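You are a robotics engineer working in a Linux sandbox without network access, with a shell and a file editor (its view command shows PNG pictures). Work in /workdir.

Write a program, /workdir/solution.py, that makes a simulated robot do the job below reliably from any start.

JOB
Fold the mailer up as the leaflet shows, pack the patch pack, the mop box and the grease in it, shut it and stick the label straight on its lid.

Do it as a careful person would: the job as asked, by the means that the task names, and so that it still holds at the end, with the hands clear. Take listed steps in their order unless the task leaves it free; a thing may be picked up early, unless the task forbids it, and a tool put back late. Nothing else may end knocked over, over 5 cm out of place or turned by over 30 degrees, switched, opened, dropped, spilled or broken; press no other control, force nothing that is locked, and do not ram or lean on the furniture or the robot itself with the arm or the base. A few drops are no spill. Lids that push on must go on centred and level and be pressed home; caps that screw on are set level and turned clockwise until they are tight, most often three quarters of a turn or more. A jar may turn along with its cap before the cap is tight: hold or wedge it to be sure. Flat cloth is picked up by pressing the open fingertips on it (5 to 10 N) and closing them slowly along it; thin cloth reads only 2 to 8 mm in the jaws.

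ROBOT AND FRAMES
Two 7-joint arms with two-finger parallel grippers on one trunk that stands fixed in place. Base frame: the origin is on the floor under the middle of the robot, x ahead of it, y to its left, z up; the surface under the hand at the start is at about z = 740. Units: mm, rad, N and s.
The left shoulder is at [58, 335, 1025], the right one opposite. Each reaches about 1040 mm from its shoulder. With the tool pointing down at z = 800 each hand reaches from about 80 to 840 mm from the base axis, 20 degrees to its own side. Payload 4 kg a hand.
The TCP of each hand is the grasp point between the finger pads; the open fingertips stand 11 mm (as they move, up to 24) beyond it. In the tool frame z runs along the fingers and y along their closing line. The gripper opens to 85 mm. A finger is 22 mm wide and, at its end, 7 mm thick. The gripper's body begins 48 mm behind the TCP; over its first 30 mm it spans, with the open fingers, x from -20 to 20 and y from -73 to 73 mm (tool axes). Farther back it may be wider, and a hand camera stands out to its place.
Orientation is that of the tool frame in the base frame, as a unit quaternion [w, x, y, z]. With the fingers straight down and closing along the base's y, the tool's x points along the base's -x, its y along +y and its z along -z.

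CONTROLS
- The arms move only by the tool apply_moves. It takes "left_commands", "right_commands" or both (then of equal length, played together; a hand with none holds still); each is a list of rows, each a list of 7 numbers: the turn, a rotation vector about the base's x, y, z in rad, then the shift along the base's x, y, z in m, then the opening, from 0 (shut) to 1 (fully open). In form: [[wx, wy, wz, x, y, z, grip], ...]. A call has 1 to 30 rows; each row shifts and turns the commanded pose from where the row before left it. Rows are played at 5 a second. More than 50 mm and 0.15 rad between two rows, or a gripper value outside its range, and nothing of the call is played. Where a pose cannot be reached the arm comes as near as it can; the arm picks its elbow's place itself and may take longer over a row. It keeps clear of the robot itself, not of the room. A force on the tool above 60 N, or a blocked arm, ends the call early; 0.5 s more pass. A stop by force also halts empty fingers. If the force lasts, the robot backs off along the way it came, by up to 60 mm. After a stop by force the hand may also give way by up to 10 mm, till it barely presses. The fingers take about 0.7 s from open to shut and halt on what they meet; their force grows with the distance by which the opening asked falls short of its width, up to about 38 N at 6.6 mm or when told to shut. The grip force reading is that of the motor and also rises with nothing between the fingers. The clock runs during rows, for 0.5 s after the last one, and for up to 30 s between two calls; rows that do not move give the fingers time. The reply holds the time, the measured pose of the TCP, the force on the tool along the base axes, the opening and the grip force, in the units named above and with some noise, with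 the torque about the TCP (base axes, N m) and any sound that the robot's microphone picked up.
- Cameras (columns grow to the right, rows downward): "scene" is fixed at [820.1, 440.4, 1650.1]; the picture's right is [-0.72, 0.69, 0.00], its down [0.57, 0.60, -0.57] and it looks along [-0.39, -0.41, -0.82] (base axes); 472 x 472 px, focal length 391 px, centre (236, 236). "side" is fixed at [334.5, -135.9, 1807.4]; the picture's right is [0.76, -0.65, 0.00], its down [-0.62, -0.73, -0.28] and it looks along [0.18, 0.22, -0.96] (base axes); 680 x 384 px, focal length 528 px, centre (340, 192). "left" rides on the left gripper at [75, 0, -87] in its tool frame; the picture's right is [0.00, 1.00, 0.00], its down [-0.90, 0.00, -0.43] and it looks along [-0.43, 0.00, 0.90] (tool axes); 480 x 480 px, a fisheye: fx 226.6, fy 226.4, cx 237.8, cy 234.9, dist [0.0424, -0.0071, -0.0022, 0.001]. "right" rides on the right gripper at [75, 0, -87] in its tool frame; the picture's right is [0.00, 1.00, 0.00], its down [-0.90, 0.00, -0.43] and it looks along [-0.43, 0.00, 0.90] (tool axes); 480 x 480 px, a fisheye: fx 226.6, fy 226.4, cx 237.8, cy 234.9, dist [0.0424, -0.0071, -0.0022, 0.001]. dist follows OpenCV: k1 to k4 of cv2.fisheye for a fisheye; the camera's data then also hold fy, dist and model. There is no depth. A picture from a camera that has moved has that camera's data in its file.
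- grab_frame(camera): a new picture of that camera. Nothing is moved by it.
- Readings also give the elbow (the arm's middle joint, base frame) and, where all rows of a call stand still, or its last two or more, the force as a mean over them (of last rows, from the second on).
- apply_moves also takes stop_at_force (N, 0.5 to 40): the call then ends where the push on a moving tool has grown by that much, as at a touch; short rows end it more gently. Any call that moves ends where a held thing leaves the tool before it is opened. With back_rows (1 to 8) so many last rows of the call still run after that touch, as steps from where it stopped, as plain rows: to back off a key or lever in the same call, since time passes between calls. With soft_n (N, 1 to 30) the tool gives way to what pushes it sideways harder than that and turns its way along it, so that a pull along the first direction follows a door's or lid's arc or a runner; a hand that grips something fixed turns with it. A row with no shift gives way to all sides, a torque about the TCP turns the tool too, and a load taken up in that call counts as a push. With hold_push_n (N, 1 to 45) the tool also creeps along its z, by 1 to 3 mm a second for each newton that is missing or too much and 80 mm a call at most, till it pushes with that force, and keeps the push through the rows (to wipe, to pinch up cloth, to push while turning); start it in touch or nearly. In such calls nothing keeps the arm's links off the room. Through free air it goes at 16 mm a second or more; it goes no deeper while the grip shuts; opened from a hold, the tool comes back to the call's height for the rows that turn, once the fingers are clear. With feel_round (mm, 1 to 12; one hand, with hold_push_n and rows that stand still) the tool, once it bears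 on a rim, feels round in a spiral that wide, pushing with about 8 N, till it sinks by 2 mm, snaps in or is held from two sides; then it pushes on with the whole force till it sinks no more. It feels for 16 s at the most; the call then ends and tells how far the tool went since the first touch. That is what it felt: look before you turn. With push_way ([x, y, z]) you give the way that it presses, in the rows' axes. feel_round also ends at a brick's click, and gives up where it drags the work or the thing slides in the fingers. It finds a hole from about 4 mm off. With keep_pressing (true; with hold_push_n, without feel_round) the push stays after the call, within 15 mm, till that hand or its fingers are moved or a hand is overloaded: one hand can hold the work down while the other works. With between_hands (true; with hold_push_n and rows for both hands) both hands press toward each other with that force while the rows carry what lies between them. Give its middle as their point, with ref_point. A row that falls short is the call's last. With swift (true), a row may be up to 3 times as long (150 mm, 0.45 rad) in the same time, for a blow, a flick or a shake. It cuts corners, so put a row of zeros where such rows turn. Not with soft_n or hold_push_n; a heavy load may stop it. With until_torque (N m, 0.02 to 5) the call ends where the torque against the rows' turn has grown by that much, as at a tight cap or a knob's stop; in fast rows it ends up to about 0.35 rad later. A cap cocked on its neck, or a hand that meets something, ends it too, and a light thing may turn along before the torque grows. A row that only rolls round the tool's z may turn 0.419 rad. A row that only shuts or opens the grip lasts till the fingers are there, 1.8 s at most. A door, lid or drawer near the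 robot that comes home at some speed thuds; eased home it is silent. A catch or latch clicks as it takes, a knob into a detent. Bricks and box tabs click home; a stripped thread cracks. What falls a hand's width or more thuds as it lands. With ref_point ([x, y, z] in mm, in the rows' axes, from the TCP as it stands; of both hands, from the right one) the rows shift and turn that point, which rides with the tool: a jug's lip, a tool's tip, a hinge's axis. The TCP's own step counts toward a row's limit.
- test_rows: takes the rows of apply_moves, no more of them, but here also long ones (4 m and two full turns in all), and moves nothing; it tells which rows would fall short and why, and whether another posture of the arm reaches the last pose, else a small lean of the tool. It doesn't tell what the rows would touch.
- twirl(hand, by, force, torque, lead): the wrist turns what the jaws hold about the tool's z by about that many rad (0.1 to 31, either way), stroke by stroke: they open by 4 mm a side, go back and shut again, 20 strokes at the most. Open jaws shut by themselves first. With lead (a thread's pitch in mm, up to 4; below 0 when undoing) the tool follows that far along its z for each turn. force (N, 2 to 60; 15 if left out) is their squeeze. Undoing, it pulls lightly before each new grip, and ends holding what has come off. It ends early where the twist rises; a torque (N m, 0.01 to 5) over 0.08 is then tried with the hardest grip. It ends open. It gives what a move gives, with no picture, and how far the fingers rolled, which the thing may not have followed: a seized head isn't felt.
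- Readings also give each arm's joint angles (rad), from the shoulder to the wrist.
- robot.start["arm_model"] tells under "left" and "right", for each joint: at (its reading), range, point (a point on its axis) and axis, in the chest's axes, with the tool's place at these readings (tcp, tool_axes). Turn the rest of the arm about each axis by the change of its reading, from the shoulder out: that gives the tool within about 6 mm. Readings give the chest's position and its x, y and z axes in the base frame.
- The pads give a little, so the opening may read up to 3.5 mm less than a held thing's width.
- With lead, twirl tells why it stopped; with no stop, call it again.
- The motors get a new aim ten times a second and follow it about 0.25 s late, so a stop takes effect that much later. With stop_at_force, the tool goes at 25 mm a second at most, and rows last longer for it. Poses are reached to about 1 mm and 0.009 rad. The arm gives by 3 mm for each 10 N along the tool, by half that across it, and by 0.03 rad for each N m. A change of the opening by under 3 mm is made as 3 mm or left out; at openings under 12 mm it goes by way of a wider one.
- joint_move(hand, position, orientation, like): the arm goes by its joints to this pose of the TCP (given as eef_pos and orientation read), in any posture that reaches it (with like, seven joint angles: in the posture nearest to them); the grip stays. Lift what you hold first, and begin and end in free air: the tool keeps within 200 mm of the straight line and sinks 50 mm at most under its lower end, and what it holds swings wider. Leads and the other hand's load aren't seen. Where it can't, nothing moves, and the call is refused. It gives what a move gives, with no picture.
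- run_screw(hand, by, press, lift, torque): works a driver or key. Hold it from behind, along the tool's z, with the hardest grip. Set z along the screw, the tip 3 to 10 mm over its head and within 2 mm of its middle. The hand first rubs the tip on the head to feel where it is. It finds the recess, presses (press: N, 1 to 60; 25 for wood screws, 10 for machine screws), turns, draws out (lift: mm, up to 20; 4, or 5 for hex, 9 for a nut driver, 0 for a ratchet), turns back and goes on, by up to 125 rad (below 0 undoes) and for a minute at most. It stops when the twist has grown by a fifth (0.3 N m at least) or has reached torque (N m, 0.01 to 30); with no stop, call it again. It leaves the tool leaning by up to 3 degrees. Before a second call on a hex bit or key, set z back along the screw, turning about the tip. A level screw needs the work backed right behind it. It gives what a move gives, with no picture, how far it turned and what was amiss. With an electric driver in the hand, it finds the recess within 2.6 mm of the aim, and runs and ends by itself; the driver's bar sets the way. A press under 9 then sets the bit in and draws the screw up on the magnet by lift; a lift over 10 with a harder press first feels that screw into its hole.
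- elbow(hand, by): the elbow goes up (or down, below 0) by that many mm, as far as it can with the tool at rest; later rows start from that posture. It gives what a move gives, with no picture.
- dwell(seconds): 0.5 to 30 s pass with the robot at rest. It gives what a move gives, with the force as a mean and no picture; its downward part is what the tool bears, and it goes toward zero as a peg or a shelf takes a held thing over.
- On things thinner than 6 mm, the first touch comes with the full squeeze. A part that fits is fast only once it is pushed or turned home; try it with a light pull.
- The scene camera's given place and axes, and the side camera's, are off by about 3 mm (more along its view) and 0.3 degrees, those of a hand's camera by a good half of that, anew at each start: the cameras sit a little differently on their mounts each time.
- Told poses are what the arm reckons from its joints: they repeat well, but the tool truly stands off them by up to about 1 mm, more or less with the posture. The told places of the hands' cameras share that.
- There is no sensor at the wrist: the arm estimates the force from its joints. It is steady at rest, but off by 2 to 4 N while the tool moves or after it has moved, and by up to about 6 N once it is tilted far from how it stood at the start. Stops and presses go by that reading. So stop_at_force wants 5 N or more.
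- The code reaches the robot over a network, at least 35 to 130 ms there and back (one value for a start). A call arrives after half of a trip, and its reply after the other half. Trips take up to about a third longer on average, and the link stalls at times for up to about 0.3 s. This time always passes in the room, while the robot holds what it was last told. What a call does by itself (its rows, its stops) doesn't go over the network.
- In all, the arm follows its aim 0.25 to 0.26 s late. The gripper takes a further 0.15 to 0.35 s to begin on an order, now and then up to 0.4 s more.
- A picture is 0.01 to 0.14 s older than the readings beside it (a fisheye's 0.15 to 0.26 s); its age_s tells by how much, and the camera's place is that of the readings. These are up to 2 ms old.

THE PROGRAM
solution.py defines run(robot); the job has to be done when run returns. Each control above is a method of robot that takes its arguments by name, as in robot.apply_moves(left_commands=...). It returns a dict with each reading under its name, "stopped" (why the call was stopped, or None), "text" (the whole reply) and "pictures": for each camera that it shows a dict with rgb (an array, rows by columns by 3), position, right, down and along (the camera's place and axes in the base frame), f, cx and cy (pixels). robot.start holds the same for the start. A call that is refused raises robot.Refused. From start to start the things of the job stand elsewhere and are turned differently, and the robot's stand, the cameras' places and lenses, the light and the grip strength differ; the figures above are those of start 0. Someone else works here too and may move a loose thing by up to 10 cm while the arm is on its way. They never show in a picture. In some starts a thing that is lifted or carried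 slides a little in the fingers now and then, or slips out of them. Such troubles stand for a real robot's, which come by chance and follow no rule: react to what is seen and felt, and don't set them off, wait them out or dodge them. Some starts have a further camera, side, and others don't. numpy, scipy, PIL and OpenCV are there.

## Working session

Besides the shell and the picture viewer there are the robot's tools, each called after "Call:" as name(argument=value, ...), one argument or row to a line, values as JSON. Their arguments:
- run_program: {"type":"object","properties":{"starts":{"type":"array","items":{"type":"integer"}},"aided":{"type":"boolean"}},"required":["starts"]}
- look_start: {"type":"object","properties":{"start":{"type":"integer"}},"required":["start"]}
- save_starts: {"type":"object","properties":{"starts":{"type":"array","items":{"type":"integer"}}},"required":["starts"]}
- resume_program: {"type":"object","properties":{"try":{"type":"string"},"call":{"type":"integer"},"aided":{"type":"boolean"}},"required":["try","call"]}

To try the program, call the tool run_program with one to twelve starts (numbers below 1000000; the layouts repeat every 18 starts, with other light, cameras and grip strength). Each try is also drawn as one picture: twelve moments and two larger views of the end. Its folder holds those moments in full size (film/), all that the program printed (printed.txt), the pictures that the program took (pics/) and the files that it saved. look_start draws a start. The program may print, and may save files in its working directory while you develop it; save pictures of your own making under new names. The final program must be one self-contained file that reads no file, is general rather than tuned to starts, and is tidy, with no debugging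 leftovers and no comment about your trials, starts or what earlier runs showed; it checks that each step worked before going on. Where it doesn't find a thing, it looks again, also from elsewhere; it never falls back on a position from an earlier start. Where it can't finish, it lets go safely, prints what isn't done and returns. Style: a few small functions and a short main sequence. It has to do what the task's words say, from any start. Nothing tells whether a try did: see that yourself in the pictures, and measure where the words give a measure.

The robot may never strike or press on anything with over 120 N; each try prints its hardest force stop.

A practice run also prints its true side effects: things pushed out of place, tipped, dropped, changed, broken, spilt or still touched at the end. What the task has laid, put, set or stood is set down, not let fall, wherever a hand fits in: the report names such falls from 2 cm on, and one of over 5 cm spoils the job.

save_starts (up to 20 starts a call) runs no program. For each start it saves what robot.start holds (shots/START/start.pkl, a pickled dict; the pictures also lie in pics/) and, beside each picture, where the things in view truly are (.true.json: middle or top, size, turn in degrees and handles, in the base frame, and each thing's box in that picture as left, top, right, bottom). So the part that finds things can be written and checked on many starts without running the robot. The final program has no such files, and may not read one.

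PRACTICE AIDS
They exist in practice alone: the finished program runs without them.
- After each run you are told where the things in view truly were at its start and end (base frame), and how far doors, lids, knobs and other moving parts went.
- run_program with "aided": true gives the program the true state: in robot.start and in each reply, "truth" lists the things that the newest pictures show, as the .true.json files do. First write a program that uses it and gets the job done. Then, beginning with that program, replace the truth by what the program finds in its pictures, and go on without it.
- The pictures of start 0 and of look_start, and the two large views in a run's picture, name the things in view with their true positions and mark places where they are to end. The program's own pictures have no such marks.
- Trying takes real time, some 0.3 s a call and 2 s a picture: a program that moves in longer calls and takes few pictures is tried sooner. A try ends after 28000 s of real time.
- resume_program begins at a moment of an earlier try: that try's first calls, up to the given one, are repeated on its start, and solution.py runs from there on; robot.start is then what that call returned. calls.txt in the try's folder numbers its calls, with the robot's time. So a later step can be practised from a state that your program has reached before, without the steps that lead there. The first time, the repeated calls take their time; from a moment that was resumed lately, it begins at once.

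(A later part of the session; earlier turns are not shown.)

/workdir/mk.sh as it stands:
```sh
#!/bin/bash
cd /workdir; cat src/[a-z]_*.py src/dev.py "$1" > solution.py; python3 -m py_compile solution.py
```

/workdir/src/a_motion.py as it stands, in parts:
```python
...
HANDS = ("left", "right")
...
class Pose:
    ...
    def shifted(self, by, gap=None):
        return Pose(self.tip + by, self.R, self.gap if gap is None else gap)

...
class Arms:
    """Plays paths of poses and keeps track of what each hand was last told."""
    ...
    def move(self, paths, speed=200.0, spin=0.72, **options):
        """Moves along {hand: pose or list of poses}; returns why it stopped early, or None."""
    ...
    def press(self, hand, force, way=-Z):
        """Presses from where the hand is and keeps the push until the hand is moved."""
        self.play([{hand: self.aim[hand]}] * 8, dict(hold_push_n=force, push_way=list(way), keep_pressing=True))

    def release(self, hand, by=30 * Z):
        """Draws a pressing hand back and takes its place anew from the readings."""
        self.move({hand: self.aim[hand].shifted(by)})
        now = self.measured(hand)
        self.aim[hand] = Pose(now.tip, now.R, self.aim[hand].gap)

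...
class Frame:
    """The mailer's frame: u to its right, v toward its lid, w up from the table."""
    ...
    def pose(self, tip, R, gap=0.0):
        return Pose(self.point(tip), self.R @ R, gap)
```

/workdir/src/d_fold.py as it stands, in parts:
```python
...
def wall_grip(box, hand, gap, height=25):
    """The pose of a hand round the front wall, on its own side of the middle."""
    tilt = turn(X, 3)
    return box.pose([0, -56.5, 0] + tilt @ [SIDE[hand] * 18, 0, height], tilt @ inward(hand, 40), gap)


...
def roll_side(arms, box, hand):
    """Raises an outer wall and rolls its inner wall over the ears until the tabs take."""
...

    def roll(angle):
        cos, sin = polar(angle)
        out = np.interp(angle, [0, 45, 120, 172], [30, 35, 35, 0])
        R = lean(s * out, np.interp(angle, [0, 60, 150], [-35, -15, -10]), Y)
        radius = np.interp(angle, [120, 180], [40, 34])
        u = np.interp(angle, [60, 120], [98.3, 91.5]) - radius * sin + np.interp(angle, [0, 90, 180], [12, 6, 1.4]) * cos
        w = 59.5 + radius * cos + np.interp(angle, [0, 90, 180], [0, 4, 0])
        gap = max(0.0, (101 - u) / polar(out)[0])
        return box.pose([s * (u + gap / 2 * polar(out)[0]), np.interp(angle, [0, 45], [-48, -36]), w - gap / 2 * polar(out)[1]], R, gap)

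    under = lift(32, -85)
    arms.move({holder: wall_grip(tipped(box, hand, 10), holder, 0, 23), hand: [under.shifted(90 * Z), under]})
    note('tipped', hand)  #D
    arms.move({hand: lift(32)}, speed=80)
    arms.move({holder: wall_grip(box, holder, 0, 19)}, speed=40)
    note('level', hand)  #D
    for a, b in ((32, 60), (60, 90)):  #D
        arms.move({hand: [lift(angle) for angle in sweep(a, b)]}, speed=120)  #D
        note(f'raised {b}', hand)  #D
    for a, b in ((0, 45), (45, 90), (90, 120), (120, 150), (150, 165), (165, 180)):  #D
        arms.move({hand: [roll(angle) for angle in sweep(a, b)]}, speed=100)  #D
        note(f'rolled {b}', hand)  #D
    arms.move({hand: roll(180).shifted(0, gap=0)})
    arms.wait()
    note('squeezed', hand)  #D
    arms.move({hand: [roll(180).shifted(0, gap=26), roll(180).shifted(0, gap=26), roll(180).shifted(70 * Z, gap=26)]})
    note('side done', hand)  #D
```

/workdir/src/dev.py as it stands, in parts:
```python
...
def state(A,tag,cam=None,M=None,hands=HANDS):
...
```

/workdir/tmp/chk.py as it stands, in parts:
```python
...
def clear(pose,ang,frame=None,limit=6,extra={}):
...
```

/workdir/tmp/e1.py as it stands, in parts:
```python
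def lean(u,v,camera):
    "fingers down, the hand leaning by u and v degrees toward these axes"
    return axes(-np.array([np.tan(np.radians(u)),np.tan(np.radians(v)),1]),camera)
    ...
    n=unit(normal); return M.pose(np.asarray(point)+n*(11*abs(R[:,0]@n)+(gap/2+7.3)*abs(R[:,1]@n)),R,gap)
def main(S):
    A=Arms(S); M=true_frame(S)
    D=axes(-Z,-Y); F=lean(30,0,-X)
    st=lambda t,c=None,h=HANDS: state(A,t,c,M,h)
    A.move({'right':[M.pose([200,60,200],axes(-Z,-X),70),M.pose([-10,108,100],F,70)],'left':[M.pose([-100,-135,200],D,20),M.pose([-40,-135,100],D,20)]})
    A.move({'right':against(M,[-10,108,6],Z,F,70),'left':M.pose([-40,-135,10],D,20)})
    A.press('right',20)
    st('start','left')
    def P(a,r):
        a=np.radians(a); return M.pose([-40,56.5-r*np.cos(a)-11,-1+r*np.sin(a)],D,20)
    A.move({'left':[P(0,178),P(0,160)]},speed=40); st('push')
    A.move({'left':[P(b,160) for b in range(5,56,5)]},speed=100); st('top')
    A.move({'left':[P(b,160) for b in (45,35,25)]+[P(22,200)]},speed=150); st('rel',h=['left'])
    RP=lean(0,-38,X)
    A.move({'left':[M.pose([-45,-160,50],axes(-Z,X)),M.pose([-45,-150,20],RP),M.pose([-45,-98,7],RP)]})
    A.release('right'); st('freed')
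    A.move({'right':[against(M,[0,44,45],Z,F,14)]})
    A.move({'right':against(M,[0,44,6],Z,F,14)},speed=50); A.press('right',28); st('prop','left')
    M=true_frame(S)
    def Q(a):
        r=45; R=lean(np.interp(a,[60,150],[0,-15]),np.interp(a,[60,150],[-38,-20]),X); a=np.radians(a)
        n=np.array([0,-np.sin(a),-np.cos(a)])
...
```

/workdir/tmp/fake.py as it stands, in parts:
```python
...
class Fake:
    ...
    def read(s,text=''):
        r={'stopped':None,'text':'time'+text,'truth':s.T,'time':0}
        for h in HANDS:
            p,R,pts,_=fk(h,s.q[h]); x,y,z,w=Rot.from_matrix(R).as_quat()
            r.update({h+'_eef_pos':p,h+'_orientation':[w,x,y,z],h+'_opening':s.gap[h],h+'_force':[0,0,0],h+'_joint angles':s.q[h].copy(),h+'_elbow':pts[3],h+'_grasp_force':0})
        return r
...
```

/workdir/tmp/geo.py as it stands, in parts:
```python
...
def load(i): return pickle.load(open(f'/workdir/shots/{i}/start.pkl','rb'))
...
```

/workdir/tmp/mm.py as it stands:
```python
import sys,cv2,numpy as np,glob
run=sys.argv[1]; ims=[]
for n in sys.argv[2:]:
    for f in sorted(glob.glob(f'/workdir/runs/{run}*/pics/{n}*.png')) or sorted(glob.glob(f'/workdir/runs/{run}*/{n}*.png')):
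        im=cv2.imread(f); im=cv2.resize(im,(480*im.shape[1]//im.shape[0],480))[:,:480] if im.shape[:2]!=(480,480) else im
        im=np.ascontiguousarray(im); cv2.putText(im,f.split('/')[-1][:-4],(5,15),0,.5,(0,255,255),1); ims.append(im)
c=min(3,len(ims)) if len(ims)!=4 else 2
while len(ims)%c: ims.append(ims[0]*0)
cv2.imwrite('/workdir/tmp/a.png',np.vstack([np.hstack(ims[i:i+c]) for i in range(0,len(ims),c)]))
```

Call:
resume_program(
  try="023_start7",
  call=27,
  aided=true,
)

```text
start 7: the program ran to its end; ended at 314 s after 144 calls; force stops 0; side effects: none; picture: runs/026_start7/film.png
truly, at the start (base frame, mm): mailer middle [494.0, 89.0, 741.0], turned -95.0 degrees; patch pack middle [748.0, 287.0, 749.0], turned -80.0 degrees; mailer inside top [498.0, 88.0, 743.0], turned -95.0 degrees; mop box middle [573.0, 363.0, 748.0], turned -7.0 degrees; grease middle [495.0, -216.0, 750.0], turned -25.0 degrees; label middle [557.0, -344.0, 816.0], turned -99.0 degrees; mailer left inner wall middle [509.0, 280.0, 741.0], turned to 0.0 degrees (shut 90.0, open 0.0); mailer left wall top middle [507.0, 248.0, 741.0], turned to 0.0 degrees (shut 90.0, open 0.0); mailer left outer wall middle [504.0, 216.0, 741.0], turned to -0.0 degrees (shut 90.0, open 0.0); mailer left front ear middle [420.0, 215.0, 741.0], turned to -0.0 degrees (shut 90.0, open 0.0); mailer right inner wall middle [478.0, -102.0, 741.0], turned to 0.0 degrees (shut 90.0, open 0.0); label feeder middle [610.0, -353.0, 777.0], turned -99.0 degrees; mailer right wall top middle [481.0, -71.0, 741.0], turned to 0.0 degrees (shut 90.0, open 0.0); mailer left back ear middle [587.0, 201.0, 741.0], turned to 0.0 degrees (shut 90.0, open 0.0); mailer right outer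 wall middle [484.0, -38.0, 741.0], turned to -0.0 degrees (shut 90.0, open 0.0); mailer right back ear middle [568.0, -37.0, 741.0], turned to 0.0 degrees (shut 90.0, open 0.0)
truly, at the end (base frame, mm): mailer middle [581.0, 116.0, 741.0], turned -90.0 degrees; patch pack middle [748.0, 287.0, 749.0], turned -80.0 degrees; mailer inside top [585.0, 116.0, 743.0], turned -90.0 degrees; mop box middle [573.0, 363.0, 748.0], turned -7.0 degrees; grease middle [495.0, -216.0, 750.0], turned -25.0 degrees; label middle [557.0, -344.0, 816.0], turned -99.0 degrees; mailer left lid wing middle [645.0, 224.0, 855.0], turned to 10.2 degrees (shut 90.0, open 0.0); mailer left inner wall middle [580.0, 233.0, 807.0], turned to 43.2 degrees (shut 90.0, open 0.0); mailer tuck flap middle [658.0, 116.0, 934.0], turned to 0.1 degrees (shut 90.0, open 0.0); mailer left wall top middle [580.0, 255.0, 786.0], turned to 52.0 degrees (shut 90.0, open 0.0); mailer left front ear middle [547.0, 212.0, 771.0], turned to 87.3 degrees (shut 90.0, open 0.0); mailer lid middle [650.0, 116.0, 854.0], turned to 0.6 degrees (shut 90.0, open 0.0); mailer left outer wall middle [580.0, 235.0, 762.0], turned to 44.3 degrees (shut 90.0, open 0.0); mailer left back ear middle [615.0, 212.0, 772.0], turned to 86.3 degrees (shut 90.0, open 0.0); mailer front wall middle [523.0, 115.0, 770.0], turned to 86.6 degrees (shut 90.0, open 0.0); label feeder middle [610.0, -353.0, 777.0], turned -99.0 degrees
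truly, parts that move: mailer left inner wall turns from 90 (shut) to 0 (open) degrees: 0 at the start, 0 to 77.8 on the way, 43.2 at the end; mailer left wall top turns from 90 (shut) to 0 (open) degrees: 0 at the start, 0 to 92.2 on the way, 52 at the end; mailer left outer wall turns from 90 (shut) to 0 (open) degrees: -0 at the start, -0 to 90.5 on the way, 44.3 at the end; mailer left front ear turns from 90 (shut) to 0 (open) degrees: -0 at the start, -1.1 to 152 on the way, 87.3 at the end; mailer right inner wall turns from 90 (shut) to 0 (open) degrees: 0 at the start, 0 to 109.4 on the way, 107.4 at the end; mailer right wall top turns from 90 (shut) to 0 (open) degrees: 0 at the start, -0.5 to 85.6 on the way, 71.6 at the end; mailer left back ear turns from 90 (shut) to 0 (open) degrees: 0 at the start, -25.2 to 150.8 on the way, 86.3 at the end; mailer right outer wall turns from 90 (shut) to 0 (open) degrees: -0 at the start, -0 to 90.5 on the way, 89.8 at the end
 M(-2,3,2) 0 t0 | F=86 B=84 lFE=89 lBE=89 lO=89 lT=88 lI=77 rFE=88 rBE=85 rO=1 |l (-93,-36,26) d(2,-0,0) f(5,-1,-0) |r (15,-55,24) d(-2,-0,0) f(-0,0,-3)
[128] squeezed: M(-2,3,2) 0 t0 | F=86 B=84 lFE=89 lBE=89 lO=89 lT=87 lI=78 rFE=88 rBE=85 rO=1 |l (-93,-36,26) d(2,-0,0) f(5,-1,-0) |r (15,-55,24) d(-2,-0,0) f(-1,1,-3)
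[130] side done: M(0,3,2) 0 t0 | F=86 lFE=88 lBE=86 lO=51 lT=52 lI=43 lW=10 rFE=88 rBE=85 rO=1 |l (-97,-36,95) d(-2,-0,-0) f(-1,-1,-2) |r (17,-55,24) d(0,0,-0) f(2,1,-1)
=== stage 5 from call 135
[142] tipped: M(-1,1,17) 0 t9 | F=87 lFE=87 lBE=86 lO=44 lT=52 lI=43 rFE=88 |l (-22,-58,37) d(1,0,0) f(1,-3,0) |r (169,-85,12) d(1,0,-1) f(1,-3,-2)
[145] level: M(-2,3,1) 1 t0 | F=87 lFE=87 lBE=86 lO=44 lT=52 lI=43 rFE=88 rO=21 rT=2 |l (-18,-55,24) d(-0,2,5) f(0,-2,7) |r (169,-49,11) d(0,-1,-1) f(2,-3,-4)
[147] raised 60: M(-2,4,1) 2 t0 | F=87 lFE=87 lBE=86 lO=44 lT=52 lI=43 rFE=88 rO=50 rT=2 rI=1 |l (-18,-55,24) d(-0,3,5) f(0,-1,7) |r (144,-49,43) d(0,-1,0) f(5,-4,-3)
[149] raised 90: M(-2,4,1) 2 t0 | F=87 lFE=87 lBE=86 lO=44 lI=43 rFE=89 rBE=88 rO=85 rT=2 |l (-18,-55,24) d(-0,3,5) f(0,-1,7) |r (108,-48,67) d(-1,-0,0) f(4,-3,-3)
[151] rolled 45: M(-3,5,1) 2 t0 | F=86 lFE=87 lBE=86 lO=44 lI=43 rFE=91 rBE=90 rO=90 rT=28 rI=13 |l (-19,-54,24) d(-1,3,5) f(0,0,6) |r (88,-37,82) d(-1,-1,1) f(2,-3,1)
[153] rolled 90: M(-2,5,1) 1 t0 | F=86 lFE=87 lBE=86 lO=44 lI=43 rFE=91 rBE=91 rO=90 rT=58 rI=32 |l (-19,-54,24) d(-1,3,5) f(0,1,6) |r (78,-36,48) d(-0,-0,1) f(3,-0,2)
[155] rolled 120: M(-2,5,1) 1 t0 | F=86 lFE=87 lBE=86 lO=44 lI=43 rFE=90 rBE=92 rO=90 rT=76 rI=41 |l (-19,-54,24) d(-1,3,5) f(0,0,6) |r (77,-36,27) d(-1,-0,1) f(1,-1,0)
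[157] rolled 150: M(-2,4,1) 1 t0 | F=86 lFE=87 lBE=86 lO=44 lI=43 rFE=89 rBE=89 rO=88 rT=85 rI=62 |l (-18,-55,24) d(-0,2,5) f(-0,-0,7) |r (84,-37,25) d(-2,-1,0) f(0,-1,0)
[159] rolled 165: M(-1,3,1) 1 t0 | F=86 lFE=87 lBE=86 lO=44 lI=43 rFE=89 rBE=89 rO=89 rT=86 rI=77 |l (-18,-55,24) d(0,2,5) f(1,0,6) |r (89,-37,25) d(-2,-1,-0) f(-0,-3,-1)
[161] rolled 180: M(0,3,2) 0 t0 | F=86 lFE=87 lBE=86 lO=44 lI=43 rFE=89 rBE=89 rO=89 rT=76 rI=94 |l (-17,-56,24) d(1,2,5) f(1,-1,7) |r (93,-36,27) d(-3,-0,1) f(-4,1,-1)
[164] squeezed: M(0,3,2) 0 t0 | F=86 lFE=87 lBE=86 lO=44 lI=43 rFE=90 rBE=90 rO=90 rT=71 rI=109 |l (-17,-56,24) d(1,2,5) f(1,-1,7) |r (95,-36,27) d(-0,0,2) f(0,-2,1)
[166] side done: M(0,3,2) 0 t0 | F=86 lFE=87 lBE=86 lO=44 lI=43 rFE=90 rO=90 rT=72 rI=107 |l (-17,-56,24) d(1,2,5) f(1,-1,7) |r (95,-36,96) d(-1,-0,0) f(-0,-1,-1)
```

```bash
cd /workdir; cut -c1-250 runs/026*/printed.txt | head -40; grep -n -i click runs/026*/printed.txt; ls runs/026*/pics | tail -22 | tr '\n' ' '
```

```text
=== stage 1 from call 27
[37] back at 84: M(0,-2,1) 0 t0 | F=80 B=77 lid=7 lFE=-1 lW=11 |l (-116,79,121) d(0,-0,1) f(-1,3,-1) |r (-31,-1,8) d(-1,3,-4) f(9,-5,28)
[39] back let go: M(0,-2,1) 0 t0 | F=80 B=36 lid=1 lFE=-1 lW=1 rFE=-1 |l (-175,159,63) d(1,-1,0) f(-1,-2,-4) |r (-31,-1,8) d(-1,3,-4) f(9,-5,28)
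   [40] stopped in row 3 (right hand): the held thing left the tool; the commanded pose is now the measured one
[50] back at 156: M(-1,-1,1) 0 t0 | F=80 B=147 lid=1 lBE=-25 lW=10 rBE=-25 |l (-39,17,35) d(1,2,5) f(1,4,7) |r (195,2,4) d(-0,2,-4) f(4,-7,30)
[52] back let go: M(-1,-1,2) 0 t0 | lBE=-11 lW=10 rFE=-1 rBE=-11 |l (-176,87,119) d(-0,-1,1) f(1,-0,-0) |r (195,2,4) d(-0,2,-4) f(4,-7,30)
   [53] stopped in row 2 (right hand): the held thing left the tool; the commanded pose is now the measured one
[59] walls: M(-1,-1,2) 0 t0 | lid=1 lFE=-1 lBE=-11 lW=10 |l (-143,-23,240) d(0,-0,-0) f(0,-0,-2) |r (316,1,240) d(-0,-0,0) f(0,-0,-3)
=== stage 2 from call 59
[68] flap right 1 over: M(0,1,1) 0 t0 | F=87 B=77 lid=1 lFE=-1 rFE=-1 rBE=150 |l (-18,-58,25) d(-0,-0,5) f(-3,-4,9) |r (65,35,30) d(1,-1,-0) f(2,-2,-3)
[70] flap right 1 rest: M(0,1,1) 0 t0 | F=87 B=77 lFE=-1 rFE=-1 rBE=85 |l (-18,-58,25) d(-0,0,5) f(-3,-4,9) |r (182,26,49) d(-1,0,-1) f(2,-0,-4)
[73] flap right -1 over: M(-1,2,2) 0 t0 | F=87 B=77 lFE=-1 rFE=153 rBE=85 |l (-18,-57,25) d(0,1,5) f(-2,-4,8) |r (68,-30,36) d(1,-0,0) f(2,0,-5)
[75] flap right -1 rest: M(-1,2,1) 0 t0 | F=87 B=77 lFE=-1 rFE=88 rBE=85 |l (-18,-57,25) d(-0,1,5) f(-3,-4,8) |r (182,-23,56) d(0,-0,0) f(3,0,-2)
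=== stage 3 from call 81
[90] flap left 1 over: M(-1,1,1) 0 t0 | F=87 B=76 lFE=-1 lBE=151 lW=10 rFE=88 rBE=85 |l (-64,36,30) d(0,-1,-0) f(0,-2,-0) |r (16,-57,24) d(-2,1,4) f(3,-1,6)
[92] flap left 1 rest: M(-1,1,1) 0 t0 | F=87 lFE=-1 lBE=86 lW=10 rFE=88 rBE=85 |l (-182,26,49) d(1,0,-1) f(-1,0,-1) |r (16,-57,24) d(-2,1,4) f(3,-2,6)
[95] flap left -1 over: M(-1,1,1) 0 t0 | F=87 B=76 lFE=152 lBE=86 rFE=88 rBE=85 |l (-67,-30,36) d(-0,-0,0) f(-1,-0,-1) |r (16,-56,24) d(-2,1,4) f(2,-0,6)
[97] flap left -1 rest: M(-1,1,1) 0 t0 | F=87 B=76 lFE=88 lBE=86 rFE=88 rBE=85 |l (-182,-23,56) d(-0,-0,-0) f(-1,-1,-4) |r (16,-56,24) d(-2,1,4) f(4,-0,6)
=== stage 4 from call 98
[100] nudged: M(-1,1,2) 0 t0 | F=87 B=92 lid=2 lFE=88 lBE=86 lW=13 rFE=88 rBE=85 |l (-116,50,122) d(-0,-1,0) f(-1,1,-1) |r (16,-56,24) d(-2,1,4) f(2,-0,5)
[102] nudge done: M(-1,1,1) 0 t0 | F=87 B=87 lid=2 lFE=88 lBE=86 rFE=88 rBE=85 |l (-230,-30,170) d(0,0,-0) f(-1,-2,-3) |r (16,-56,24) d(-2,1,4) f(2,-0,6)
[105] tipped: M(3,-0,17) 0 t9 | F=87 B=84 lFE=88 rFE=88 rBE=85 rO=9 |l (-168,-86,13) d(1,-1,0) f(-1,-2,-2) |r (23,-58,36) d(0,-0,-0) f(2,0,-2)
[108] level: M(1,2,1) -1 t0 | F=87 B=84 lFE=88 lBE=86 lO=22 lT=2 rFE=88 rBE=85 rO=1 |l (-168,-50,11) d(0,-2,-1) f(-0,-3,-3) |r (17,-55,24) d(-1,2,5) f(3,-1,7)
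[110] raised 60: M(1,3,1) -1 t0 | F=87 B=84 lFE=88 lBE=86 lO=55 lT=2 rFE=88 rBE=85 rO=1 |l (-144,-50,43) d(0,-2,-0) f(-1,-2,-4) |r (17,-55,24) d(-1,3,5) f(3,-0,7)
[112] raised 90: M(1,3,1) -1 t0 | F=87 B=84 lFE=89 lBE=89 lO=86 lT=2 lI=1 rFE=88 rBE=85 rO=1 |l (-109,-49,66) d(0,-1,-0) f(-1,-4,1) |r (17,-55,24) d(-1,2,5) f(2,-0,7)
[114] rolled 45: M(2,5,1) -1 t0 | F=86 lFE=90 lBE=90 lO=90 lT=30 lI=13 lW=10 rFE=88 rBE=85 rO=1 |l (-89,-37,81) d(0,-1,0) f(-3,-2,1) |r (18,-54,24) d(-0,4,5) f(2,2,2)
[116] rolled 90: M(2,4,1) -1 t0 | F=86 lFE=90 lBE=90 lO=90 lT=77 lI=10 lW=10 rFE=88 rBE=85 rO=1 |l (-78,-36,47) d(-0,-0,0) f(-2,-1,3) |r (18,-54,24) d(-0,4,5) f(4,-0,5)
[118] rolled 120: M(1,4,2) -1 t0 | F=86 B=84 lFE=90 lBE=90 lO=90 lT=89 lI=27 rFE=88 rBE=85 rO=1 |l (-77,-36,26) d(1,-0,0) f(-0,-0,2) |r (18,-54,24) d(-0,3,5) f(3,0,3)
[120] rolled 150: M(0,3,1) 0 t0 | F=86 B=84 lFE=90 lBE=90 lO=90 lT=91 lI=59 rFE=88 rBE=85 rO=1 |l (-86,-37,23) d(-0,-1,-2) f(0,-4,-1) |r (17,-55,24) d(-1,3,5) f(2,1,4)
   [121] stopped in row 3 (left hand): the held thing left the tool; the commanded pose is now the measured one
[123] rolled 165: M(0,3,2) 0 t0 | F=86 B=84 lFE=89 lBE=89 lO=89 lT=92 lI=70 rFE=88 rBE=85 rO=1 |l (-91,-36,25) d(-0,-0,-0) f(0,-0,-2) |r (17,-55,24) d(-1,0,0) f(1,1,-3)
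[125] rolled 180: M(-2,3,2) 0 t0 | F=86 B=84 lFE=89 lBE=89 lO=89 lT=88 lI=77 rFE=88 rBE=85 rO=1 |l (-93,-36,26) d(2,-0,0) f(5,-1,-0) |r (15,-55,24) d(-2,-0,0) f(-0,0,-3)
[128] squeezed: M(-2,3,2) 0 t0 | F=86 B=84 lFE=89 lBE=89 lO=89 lT=87 lI=78 rFE=88 rBE=85 rO=1 |l (-93,-36,26) d(2,-0,0) f(5,-1,-0) |r (15,-55,24) d(-2,-0,0) f(-1,1,-3)
[130] side done: M(0,3,2) 0 t0 | F=86 lFE=88 lBE=86 lO=51 lT=52 lI=43 lW=10 rFE=88 rBE=85 rO=1 |l (-97,-36,95) d(-2,-0,-0) f(-1,-1,-2) |r (17,-55,24) d(0,0,-0) f(2,1,-1)
=== stage 5 from call 135
[142] tipped: M(-1,1,17) 0 t9 | F=87 lFE=87 lBE=86 lO=44 lT=52 lI=43 rFE=88 |l (-22,-58,37) d(1,0,0) f(1,-3,0) |r (169,-85,12) d(1,0,-1) f(1,-3,-2)
[145] level: M(-2,3,1) 1 t0 | F=87 lFE=87 lBE=86 lO=44 lT=52 lI=43 rFE=88 rO=21 rT=2 |l (-18,-55,24) d(-0,2,5) f(0,-2,7) |r (169,-49,11) d(0,-1,-1) f(2,-3,-4)
[147] raised 60: M(-2,4,1) 2 t0 | F=87 lFE=87 lBE=86 lO=44 lT=52 lI=43 rFE=88 rO=50 rT=2 rI=1 |l (-18,-55,24) d(-0,3,5) f(0,-1,7) |r (144,-49,43) d(0,-1,0) f(5,-4,-3)
[149] raised 90: M(-2,4,1) 2 t0 | F=87 lFE=87 lBE=86 lO=44 lI=43 rFE=89 rBE=88 rO=85 rT=2 |l (-18,-55,24) d(-0,3,5) f(0,-1,7) |r (108,-48,67) d(-1,-0,0) f(4,-3,-3)
[151] rolled 45: M(-3,5,1) 2 t0 | F=86 lFE=87 lBE=86 lO=44 lI=43 rFE=91 rBE=90 rO=90 rT=28 rI=13 |l (-19,-54,24) d(-1,3,5) f(0,0,6) |r (88,-37,82) d(-1,-1,1) f(2,-3,1)
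177_right.json 177_right.png 179_right.json 179_right.png 181_right.json 181_right.png 183_right.json 183_right.png 185_right.json 185_right.png 187_right.json 187_right.png 189_right.json 189_right.png 191_right.json 191_right.png 193_right.json 193_right.png 197_right.json 197_right.png 199_right.json 199_right.png 
```

View /workdir/runs/026_start7/film.png

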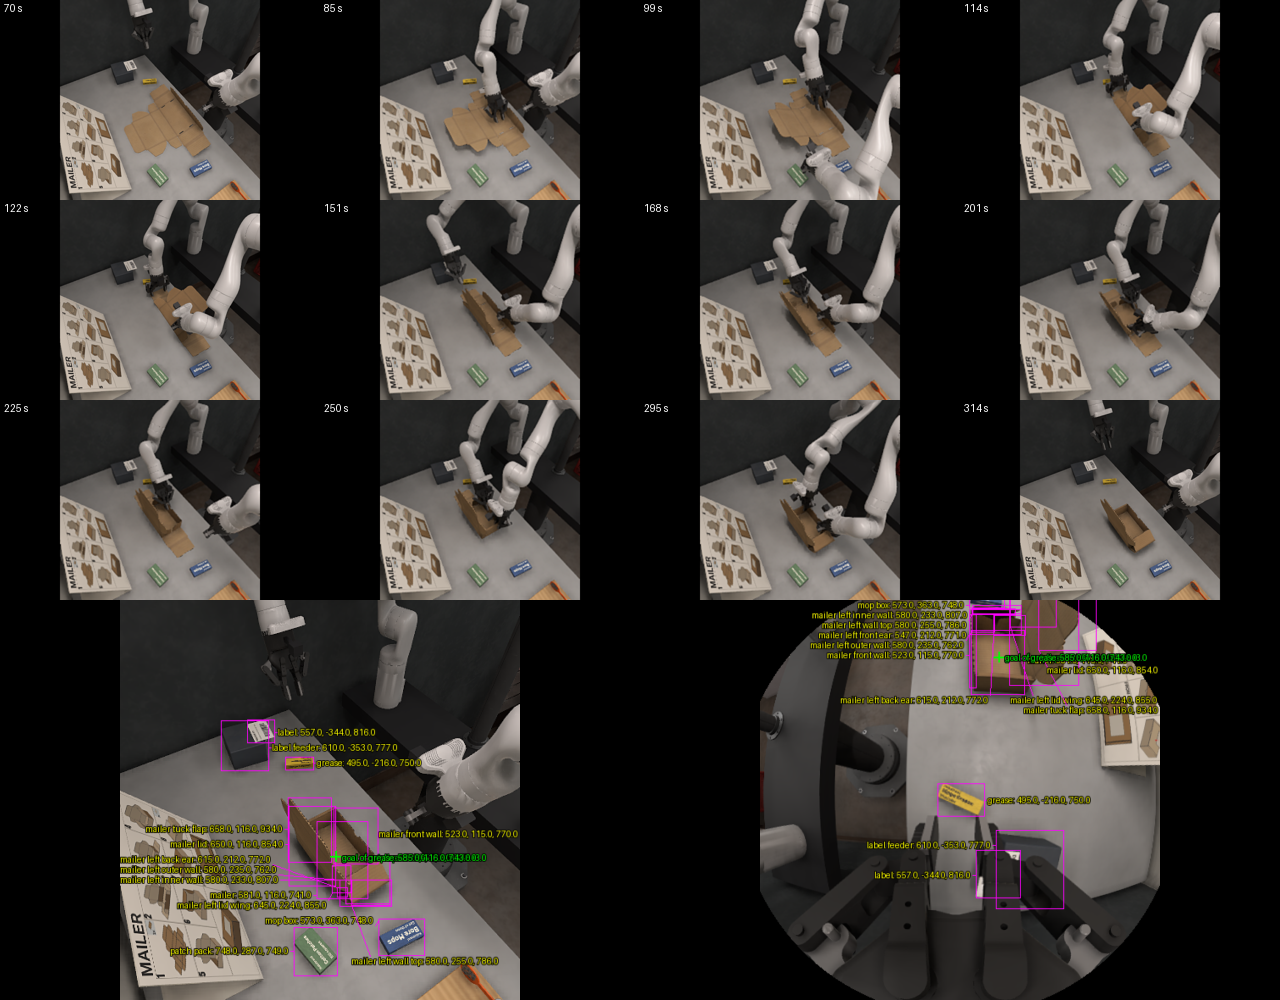

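```bash
cd /workdir && python3 - <<'E'
import pickle,numpy as np
L=pickle.load(open('runs/026_start7/log.pkl','rb'))
print([k for k in L[-5][2]])
for n,name,r in L:
    if 113<=n<=131: print(n,name,round(r['time'],1),r['left_opening'],r['left_grasp_force'],r.get('sound'),r['stopped'])
    if 152<=n<=167: print(n,name,round(r['time'],1),r['right_opening'],r['right_grasp_force'],r.get('sound'),r['stopped'])
E
sed -n 118,132p runs/026*/calls.txt | cut -c1-200; python3 tmp/mm.py 026 191 193 197 199 163 165
```

```text
['stopped', 'time', 'left_eef_pos', 'left_orientation', 'left_force', 'left_wrist_torque', 'left_opening', 'left_grasp_force', 'left_joint angles', 'left_elbow', 'right_eef_pos', 'right_orientation', 'right_force', 'right_wrist_torque', 'right_opening', 'right_grasp_force', 'right_joint angles', 'right_elbow', "left joints allow a turn about the tool's z of", 'chest position', 'chest axes', 'truth']
113 apply_moves 239.4 30.1 0.4 None None
115 apply_moves 241.5 57.4 1.3 None None
117 apply_moves 243.2 57.4 1.4 None None
119 apply_moves 244.9 29.1 1.8 None None
121 apply_moves 246.8 20.8 1.9 None stopped in row 3 (left hand): the held thing left the tool; the commanded pose is now the measured one
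122 apply_moves 247.7 20.8 2.3 None None
124 apply_moves 248.9 19.2 16.9 None None
126 apply_moves 249.8 19.2 17.0 None None
127 dwell 250.9 19.2 15.9 None None
129 apply_moves 253.0 26.0 0.0 None None
131 apply_moves 255.1 26.0 0.0 None None
152 apply_moves 287.9 57.7 1.2 None None
154 apply_moves 289.6 57.7 1.4 None None
156 apply_moves 291.2 31.3 1.9 None None
158 apply_moves 292.6 20.8 1.4 None None
160 apply_moves 293.9 15.5 13.3 None None
162 apply_moves 295.3 9.6 16.3 None None
163 dwell 296.4 9.6 15.9 None None
165 apply_moves 298.8 26.0 0.0 None None
167 apply_moves 300.9 26.0 0.1 None None
118 243.3 s grab_frame
119 244.9 s apply_moves
120 245.0 s grab_frame
121 246.8 s apply_moves
122 247.7 s apply_moves
123 247.8 s grab_frame
124 248.9 s apply_moves
125 249.0 s grab_frame
126 249.8 s apply_moves
127 250.9 s dwell
128 251.0 s grab_frame
129 253.0 s apply_moves
130 253.1 s grab_frame
131 255.1 s apply_moves
132 256.2 s dwell
```

View /workdir/tmp/a.png

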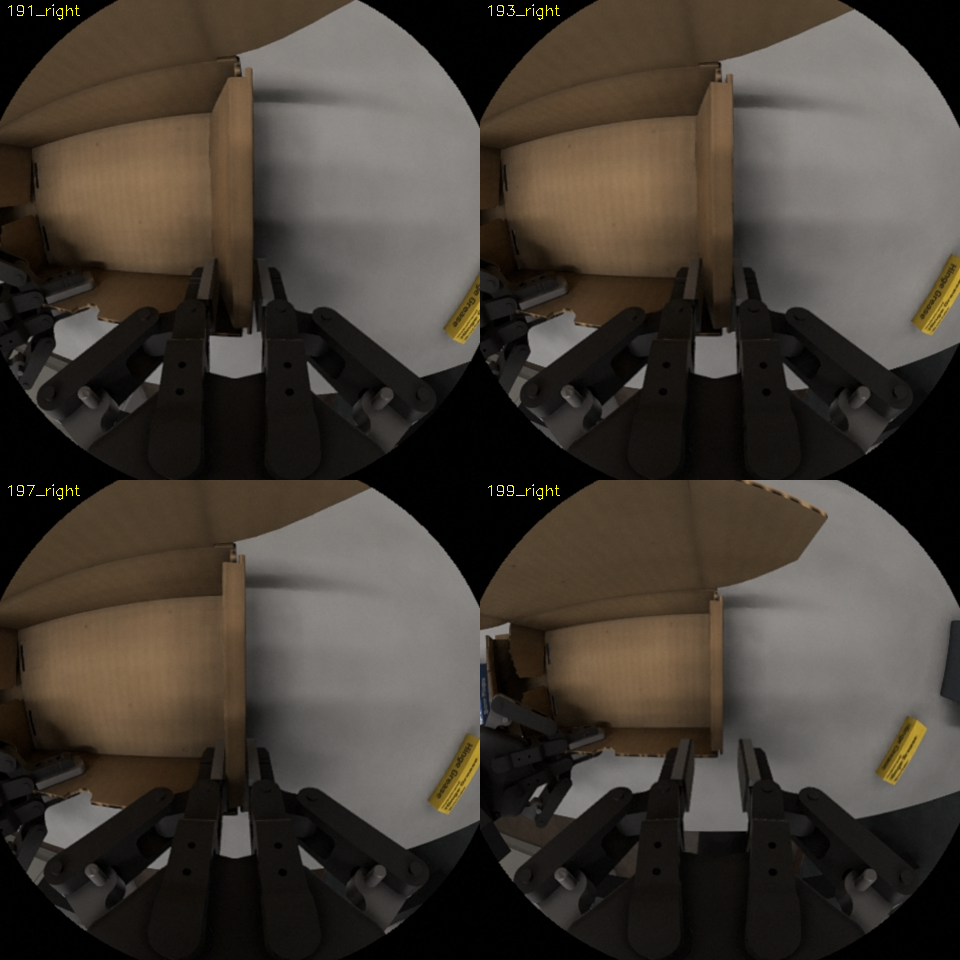

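```bash
cd /workdir && python3 - <<'E'
import pickle,numpy as np,glob
for run in ('026','022','021','020','019'):
  for f in glob.glob(f'runs/{run}*/log.pkl'):
    L=pickle.load(open(f,'rb'))
    print(f,sorted({(round(r[h+'_opening']),round(r[h+'_grasp_force'])) for n,name,r in L for h in ('left','right') if r[h+'_grasp_force']>8}))
E
ls tmp/*.png | tr '\n' ' '; grep -rl -i click runs/*/printed.txt
```

```text
runs/026_start7/log.pkl [(0, 16), (0, 17), (0, 18), (3, 16), (3, 17), (3, 18), (10, 16), (16, 13), (19, 16), (19, 17), (80, 15), (81, 15), (81, 17), (82, 15)]
runs/022_start9/log.pkl [(0, 27), (0, 29), (0, 30), (72, 8), (72, 9), (78, 10), (78, 11)]
runs/021_start9/log.pkl [(0, 26), (0, 27), (0, 29), (0, 30), (73, 9)]
runs/020_start9/log.pkl [(0, 26), (0, 27), (0, 29), (0, 30), (72, 8)]
runs/019_start2/log.pkl [(0, 24), (0, 25), (38, 8), (38, 9)]
tmp/a.png tmp/b.png tmp/m_left0.png tmp/m_left1.png tmp/m_right0.png tmp/m_right1.png tmp/m_scene0.png tmp/m_scene1.png tmp/m_side0.png tmp/m_side1.png tmp/o0.png tmp/o1.png 
```

```bash
cd /workdir && python3 - <<'E'
s=open('src/d_fold.py').read()
s=s.replace("radius = np.interp(angle, [120, 180], [40, 34])","radius = np.interp(angle, [120, 150, 180], [40, 48, 50])")
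s=s.replace("for a, b in ((32, 60), (60, 90)):  #D","for a, b in ((32, 90),):  #D")
s=s.replace("((0, 45), (45, 90), (90, 120), (120, 150), (150, 165), (165, 180))","((0, 90), (90, 150), (150, 165), (165, 180))")
s=s.replace("    note('tipped', hand)  #D\n","").replace("    note('level', hand)  #D\n","")
s=s.replace("""    note('squeezed', hand)  #D
""","""    note('squeezed', hand)  #D
    arms.move({hand: roll(180).shifted(-4 * Z, gap=0)}, speed=20)
    note('dragged down', hand)  #D
""")
open('src/d_fold.py','w').write(s)
open('tmp/e1.py','w').write('''
def main(S):
    global note
    S.n=102; A=Arms(S); A.aim['right'].gap=0
    def note(tag,cam=None): state(A,tag,cam,w); print('      gaps',[(A.reading[h+'_opening'],A.reading[h+'_grasp_force']) for h in HANDS])
    A.aim['right']=wall_grip(Frame(545,65,740,-90),'right',0,20)
    w=Frame(580,50,740,-90); A.move({'right':wall_grip(w,'right',0,26)},speed=80)
    roll_side(A,w,'left')
    R=lean(-15,-10,Y)
    A.move({'left':[w.pose([-95,0,100],R,0),w.pose([-95,0,66],R,0)]})
    for f in (10,20,35):
        A.press('left',f); note(f'pressed {f}','left')
    A.release('left',40*Z); note('released','left scene')
''')
E
./mk.sh tmp/e1.py; cd tmp; cat > c3.py <<'E'
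from chk import *
import re
src=open('/workdir/src/d_fold.py').read(); a=src.index('    def roll(angle):'); b=src.index('    under = lift')
import textwrap; box=O; s=-1; exec(textwrap.dedent(src[a:b]))
for ang,T in ((120,80),(135,85),(150,88),(165,88),(180,80)):
    p=roll(ang); print(ang,p.tip,round(p.gap),clear(p,dict(F=87,B=85,lFE=90,lBE=90,lO=90,lT=T,lI=ang-T)))
E
python3 c3.py
```

```text
120 [-77.8 -36.   25.9] 57 lO:pad=0 lI:pad=1 lI:heel=3 lFE:pad=4 lO:heel=4 base:pad=5 LOW4
135 [-79.4 -36.   20.4] 48 lO:pad=0 lI:pad=1 F:spring=3 lI:heel=3 lO:heel=4 lFE:pad=4
150 [-83.  -36.   14.5] 37 F:spring=-4 lO:pad=1 lI:pad=1 F:follower=2 lO:heel=3 lI:heel=3
165 [-88.9 -36.   11.8] 24 F:spring=-6 F:follower=0 lI:pad=1 F:coupler=1 lO:pad=1 lO:heel=2
180 [-95.5 -36.    9.5] 11 F:spring=-6 F:follower=-0 F:coupler=-0 lI:pad=0 lI:heel=0 lI:follower=1
```

```bash
cd /workdir && python3 - <<'E'
s=open('src/d_fold.py').read()
s=s.replace("np.interp(angle, [0, 60, 150], [-35, -15, -10])","np.interp(angle, [0, 60], [-35, -22])")
s=s.replace("np.interp(angle, [0, 45], [-48, -36])","np.interp(angle, [0, 45, 150], [-48, -30, -10])")
s=s.replace("[120, 150, 180], [40, 48, 50]","[120, 150, 180], [40, 44, 48]")
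s=s.replace("np.interp(angle, [0, 45, 120, 172], [30, 35, 35, 0])","np.interp(angle, [0, 45, 105, 172], [30, 35, 35, 0])")
open('src/d_fold.py','w').write(s)
E
./mk.sh tmp/e1.py; cd tmp; sed -i 's/((120,80)/((45,30),(70,50),(90,60),(105,70),(120,80)/' c3.py; python3 c3.py
```

```text
45 [-88.7 -30.   81.2] 30 lI:pad=-2 lI:heel=4 lT:pad=4
70 [-81.5 -25.2  62.7] 48 lI:pad=-2 lO:pad=-0 lFE:pad=3 lI:heel=3 lO:heel=4
90 [-78.  -21.4  47.4] 56 lI:pad=-2 lO:pad=-0 lI:heel=2 lFE:pad=3 lO:heel=4
105 [-77.1 -18.6  35.7] 58 lI:pad=-2 lO:pad=-0 lI:heel=2 lFE:pad=3 lO:heel=4
120 [-77.8 -15.7  30.3] 52 lO:pad=-0 lI:pad=-0 lFE:pad=3 lI:heel=3 lO:heel=3
135 [-80.1 -12.9  24.5] 44 lI:pad=0 lO:pad=0 lO:heel=2 lI:heel=3 lFE:pad=3 lFE:heel=6
150 [-84.  -10.   19.3] 35 lI:pad=0 lO:pad=1 lO:heel=2 lI:heel=2 lFE:pad=4 lFE:heel=5
165 [-89.3 -10.   15. ] 24 lI:pad=0 lO:pad=1 lO:heel=2 lI:heel=2 lFE:pad=4 lFE:heel=5
180 [-95.5 -10.   11.5] 11 lI:pad=0 lI:heel=0 lI:follower=1 lT:follower=1 lO:pad=1 lO:heel=1
```

Call:
resume_program(
  try="026_start7",
  call=102,
  aided=true,
)

```text
start 7: the program ran to its end; ended at 258 s after 31 calls; force stops 0; side effects: order box front is still touched; picture: runs/027_start7/film.png
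truly, at the start (base frame, mm): mailer middle [494.0, 89.0, 741.0], turned -95.0 degrees; patch pack middle [748.0, 287.0, 749.0], turned -80.0 degrees; mailer inside top [498.0, 88.0, 743.0], turned -95.0 degrees; mop box middle [573.0, 363.0, 748.0], turned -7.0 degrees; grease middle [495.0, -216.0, 750.0], turned -25.0 degrees; label middle [557.0, -344.0, 816.0], turned -99.0 degrees; mailer left inner wall middle [509.0, 280.0, 741.0], turned to 0.0 degrees (shut 90.0, open 0.0); mailer left wall top middle [507.0, 248.0, 741.0], turned to 0.0 degrees (shut 90.0, open 0.0); mailer left outer wall middle [504.0, 216.0, 741.0], turned to -0.0 degrees (shut 90.0, open 0.0); mailer left front ear middle [420.0, 215.0, 741.0], turned to -0.0 degrees (shut 90.0, open 0.0); mailer right inner wall middle [478.0, -102.0, 741.0], turned to 0.0 degrees (shut 90.0, open 0.0); label feeder middle [610.0, -353.0, 777.0], turned -99.0 degrees; mailer right wall top middle [481.0, -71.0, 741.0], turned to 0.0 degrees (shut 90.0, open 0.0); mailer left back ear middle [587.0, 201.0, 741.0], turned to 0.0 degrees (shut 90.0, open 0.0); mailer right outer wall middle [484.0, -38.0, 741.0], turned to -0.0 degrees (shut 90.0, open 0.0); mailer right back ear middle [568.0, -37.0, 741.0], turned to 0.0 degrees (shut 90.0, open 0.0)
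truly, at the end (base frame, mm): mailer middle [584.0, 50.0, 742.0], turned -91.0 degrees; patch pack middle [748.0, 287.0, 749.0], turned -80.0 degrees; mailer inside top [588.0, 50.0, 743.0], turned -91.0 degrees; mop box middle [573.0, 363.0, 748.0], turned -7.0 degrees; grease middle [495.0, -216.0, 750.0], turned -25.0 degrees; label middle [557.0, -344.0, 816.0], turned -99.0 degrees; mailer front wall middle [526.0, 51.0, 770.0], turned to 86.8 degrees (shut 90.0, open 0.0); mailer left wall top middle [585.0, 145.0, 800.0], turned to 93.2 degrees (shut 90.0, open 0.0); mailer left lid wing middle [641.0, 157.0, 856.0], turned to 10.2 degrees (shut 90.0, open 0.0); mailer right front ear middle [550.0, -45.0, 771.0], turned to 88.0 degrees (shut 90.0, open 0.0); mailer left outer wall middle [585.0, 149.0, 771.0], turned to 89.5 degrees (shut 90.0, open 0.0); mailer left inner wall middle [585.0, 141.0, 771.0], turned to 86.1 degrees (shut 90.0, open 0.0); mailer left front ear middle [552.0, 145.0, 771.0], turned to 89.5 degrees (shut 90.0, open 0.0); mailer left back ear middle [618.0, 145.0, 770.0], turned to 89.5 degrees (shut 90.0, open 0.0); mailer right back ear middle [616.0, -47.0, 770.0], turned to 85.3 degrees (shut 90.0, open 0.0); mailer right outer wall middle [583.0, -78.0, 742.0], turned to 0.7 degrees (shut 90.0, open 0.0)
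truly, parts that move: mailer left inner wall turns from 90 (shut) to 0 (open) degrees: 0 at the start, 0 to 109.2 on the way, 86.1 at the end; mailer left wall top turns from 90 (shut) to 0 (open) degrees: 0 at the start, 0 to 93.9 on the way, 93.2 at the end; mailer left outer wall turns from 90 (shut) to 0 (open) degrees: -0 at the start, -0 to 90.4 on the way, 89.5 at the end; mailer left front ear turns from 90 (shut) to 0 (open) degrees: -0 at the start, -1.1 to 152 on the way, 89.5 at the end; mailer right inner wall turns from 90 (shut) to 0 (open) degrees: 0 at the start, 0 to 0.5 on the way, 0.4 at the end; mailer right wall top turns from 90 (shut) to 0 (open) degrees: 0 at the start, -0.5 to 0 on the way, -0.2 at the end; mailer left back ear turns from 90 (shut) to 0 (open) degrees: 0 at the start, -25.2 to 150.8 on the way, 89.5 at the end; mailer right outer wall turns from 90 (shut) to 0 (open) degrees: -0 at the start, -0 to 6.2 on the way, 0.7 at the end
ised 90: M(3,4,1) -2 t0 | F=87 B=83 lFE=89 lBE=88 lO=84 lT=2 lI=1 rFE=88 rBE=85 rO=1 |l (-108,-49,67) d(1,-1,1) f(-2,-5,-4) |r (19,-55,27) d(1,3,8) f(6,0,12)
      gaps [(0.0, 16.8), (3.1, 17.4)]
[110] rolled 90: M(2,5,1) -2 t0 | F=86 lFE=90 lBE=90 lO=90 lT=76 lI=12 lW=10 rFE=88 rBE=85 rO=1 |l (-77,-22,49) d(1,-1,2) f(-0,-1,2) |r (18,-54,27) d(-0,4,8) f(4,1,11)
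      gaps [(55.2, 1.4), (3.1, 17.3)]
[112] rolled 150: M(2,5,1) -2 t0 | F=86 lFE=90 lBE=90 lO=90 lT=89 lI=60 lW=10 rFE=88 rBE=85 rO=1 |l (-84,-10,20) d(0,-0,0) f(0,-2,1) |r (18,-54,27) d(-0,4,8) f(4,0,10)
      gaps [(33.5, 0.6), (3.1, 17.2)]
[114] rolled 165: M(1,5,1) -1 t0 | F=86 lFE=90 lBE=90 lO=90 lT=90 lI=72 lW=10 rFE=88 rBE=85 rO=1 |l (-88,-11,17) d(1,-1,2) f(2,-2,3) |r (17,-54,27) d(-1,3,8) f(3,0,11)
      gaps [(23.9, 2.3), (3.1, 17.4)]
[116] rolled 180: M(1,5,1) -1 t0 | F=86 lFE=89 lBE=89 lO=89 lT=80 lI=89 lW=10 rFE=88 rBE=85 rO=1 |l (-91,-11,17) d(5,-1,5) f(6,-4,8) |r (17,-54,27) d(-1,4,8) f(3,1,10)
      gaps [(19.2, 14.7), (3.1, 16.8)]
[119] squeezed: M(0,5,1) -1 t0 | F=86 lFE=90 lBE=90 lO=90 lT=71 lI=109 lW=10 rFE=88 rBE=85 rO=1 |l (-95,-10,17) d(0,-0,6) f(1,-5,9) |r (17,-54,27) d(-1,4,8) f(3,1,9)
      gaps [(9.6, 15.8), (3.1, 17.4)]
[121] dragged down: M(0,5,1) -1 t0 | F=86 lFE=90 lBE=90 lO=90 lT=74 lI=107 lW=10 rFE=88 rBE=85 rO=1 |l (-95,-10,17) d(0,-0,9) f(1,-7,16) |r (17,-54,27) d(-1,4,8) f(2,2,10)
      gaps [(9.6, 15.5), (3.1, 17.4)]
[123] side done: M(0,4,2) -1 t0 | F=86 lFE=90 lBE=90 lO=90 lT=76 lI=103 lW=10 rFE=88 rBE=85 rO=1 |l (-95,-11,82) d(1,-1,0) f(2,-2,-0) |r (17,-54,27) d(-1,3,8) f(3,1,10)
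      gaps [(25.7, 0.0), (3.1, 17.2)]
   [125] heard: click, click
[126] pressed 10: M(0,4,1) -1 t0 | F=87 lFE=90 lBE=90 lO=90 lT=81 lI=98 lW=10 rFE=88 rBE=85 rO=1 |l (-94,-1,63) d(1,-1,-3) f(-1,-3,10) |r (17,-54,27) d(-1,3,8) f(2,2,10)
      gaps [(0.0, 12.6), (3.1, 17.6)]
[128] pressed 20: M(0,4,1) -1 t0 | F=87 lFE=90 lBE=90 lO=90 lT=81 lI=98 lW=10 rFE=88 rBE=85 rO=1 |l (-93,-1,62) d(2,-1,-4) f(-1,-6,20) |r (17,-54,27) d(-1,3,8) f(2,2,10)
      gaps [(0.0, 12.7), (3.1, 17.4)]
[130] pressed 35: M(0,4,1) -1 t0 | F=87 lFE=90 lBE=90 lO=90 lT=94 lI=86 lW=10 rFE=88 rBE=85 rO=1 |l (-93,-1,61) d(2,-1,-5) f(-1,-10,35) |r (17,-54,27) d(-1,3,8) f(1,3,10)
      gaps [(0.0, 12.0), (3.1, 17.2)]
[133] released: M(0,4,2) -1 t0 | F=87 lFE=90 lBE=90 lO=90 lT=93 lI=86 lW=10 rFE=88 rBE=85 rO=1 |l (-95,-1,80) d(0,0,0) f(-0,-1,-0) |r (17,-54,27) d(-1,3,8) f(3,1,11)
      gaps [(0.0, 16.9), (3.1, 17.3)]
```

```bash
cd /workdir; cut -c1-250 runs/027*/printed.txt | head -20
```

```text
[108] raised 90: M(3,4,1) -2 t0 | F=87 B=83 lFE=89 lBE=88 lO=84 lT=2 lI=1 rFE=88 rBE=85 rO=1 |l (-108,-49,67) d(1,-1,1) f(-2,-5,-4) |r (19,-55,27) d(1,3,8) f(6,0,12)
      gaps [(0.0, 16.8), (3.1, 17.4)]
[110] rolled 90: M(2,5,1) -2 t0 | F=86 lFE=90 lBE=90 lO=90 lT=76 lI=12 lW=10 rFE=88 rBE=85 rO=1 |l (-77,-22,49) d(1,-1,2) f(-0,-1,2) |r (18,-54,27) d(-0,4,8) f(4,1,11)
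      gaps [(55.2, 1.4), (3.1, 17.3)]
[112] rolled 150: M(2,5,1) -2 t0 | F=86 lFE=90 lBE=90 lO=90 lT=89 lI=60 lW=10 rFE=88 rBE=85 rO=1 |l (-84,-10,20) d(0,-0,0) f(0,-2,1) |r (18,-54,27) d(-0,4,8) f(4,0,10)
      gaps [(33.5, 0.6), (3.1, 17.2)]
[114] rolled 165: M(1,5,1) -1 t0 | F=86 lFE=90 lBE=90 lO=90 lT=90 lI=72 lW=10 rFE=88 rBE=85 rO=1 |l (-88,-11,17) d(1,-1,2) f(2,-2,3) |r (17,-54,27) d(-1,3,8) f(3,0,11)
      gaps [(23.9, 2.3), (3.1, 17.4)]
[116] rolled 180: M(1,5,1) -1 t0 | F=86 lFE=89 lBE=89 lO=89 lT=80 lI=89 lW=10 rFE=88 rBE=85 rO=1 |l (-91,-11,17) d(5,-1,5) f(6,-4,8) |r (17,-54,27) d(-1,4,8) f(3,1,10)
      gaps [(19.2, 14.7), (3.1, 16.8)]
[119] squeezed: M(0,5,1) -1 t0 | F=86 lFE=90 lBE=90 lO=90 lT=71 lI=109 lW=10 rFE=88 rBE=85 rO=1 |l (-95,-10,17) d(0,-0,6) f(1,-5,9) |r (17,-54,27) d(-1,4,8) f(3,1,9)
      gaps [(9.6, 15.8), (3.1, 17.4)]
[121] dragged down: M(0,5,1) -1 t0 | F=86 lFE=90 lBE=90 lO=90 lT=74 lI=107 lW=10 rFE=88 rBE=85 rO=1 |l (-95,-10,17) d(0,-0,9) f(1,-7,16) |r (17,-54,27) d(-1,4,8) f(2,2,10)
      gaps [(9.6, 15.5), (3.1, 17.4)]
[123] side done: M(0,4,2) -1 t0 | F=86 lFE=90 lBE=90 lO=90 lT=76 lI=103 lW=10 rFE=88 rBE=85 rO=1 |l (-95,-11,82) d(1,-1,0) f(2,-2,-0) |r (17,-54,27) d(-1,3,8) f(3,1,10)
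      gaps [(25.7, 0.0), (3.1, 17.2)]
   [125] heard: click, click
[126] pressed 10: M(0,4,1) -1 t0 | F=87 lFE=90 lBE=90 lO=90 lT=81 lI=98 lW=10 rFE=88 rBE=85 rO=1 |l (-94,-1,63) d(1,-1,-3) f(-1,-3,10) |r (17,-54,27) d(-1,3,8) f(2,2,10)
      gaps [(0.0, 12.6), (3.1, 17.6)]
[128] pressed 20: M(0,4,1) -1 t0 | F=87 lFE=90 lBE=90 lO=90 lT=81 lI=98 lW=10 rFE=88 rBE=85 rO=1 |l (-93,-1,62) d(2,-1,-4) f(-1,-6,20) |r (17,-54,27) d(-1,3,8) f(2,2,10)
```

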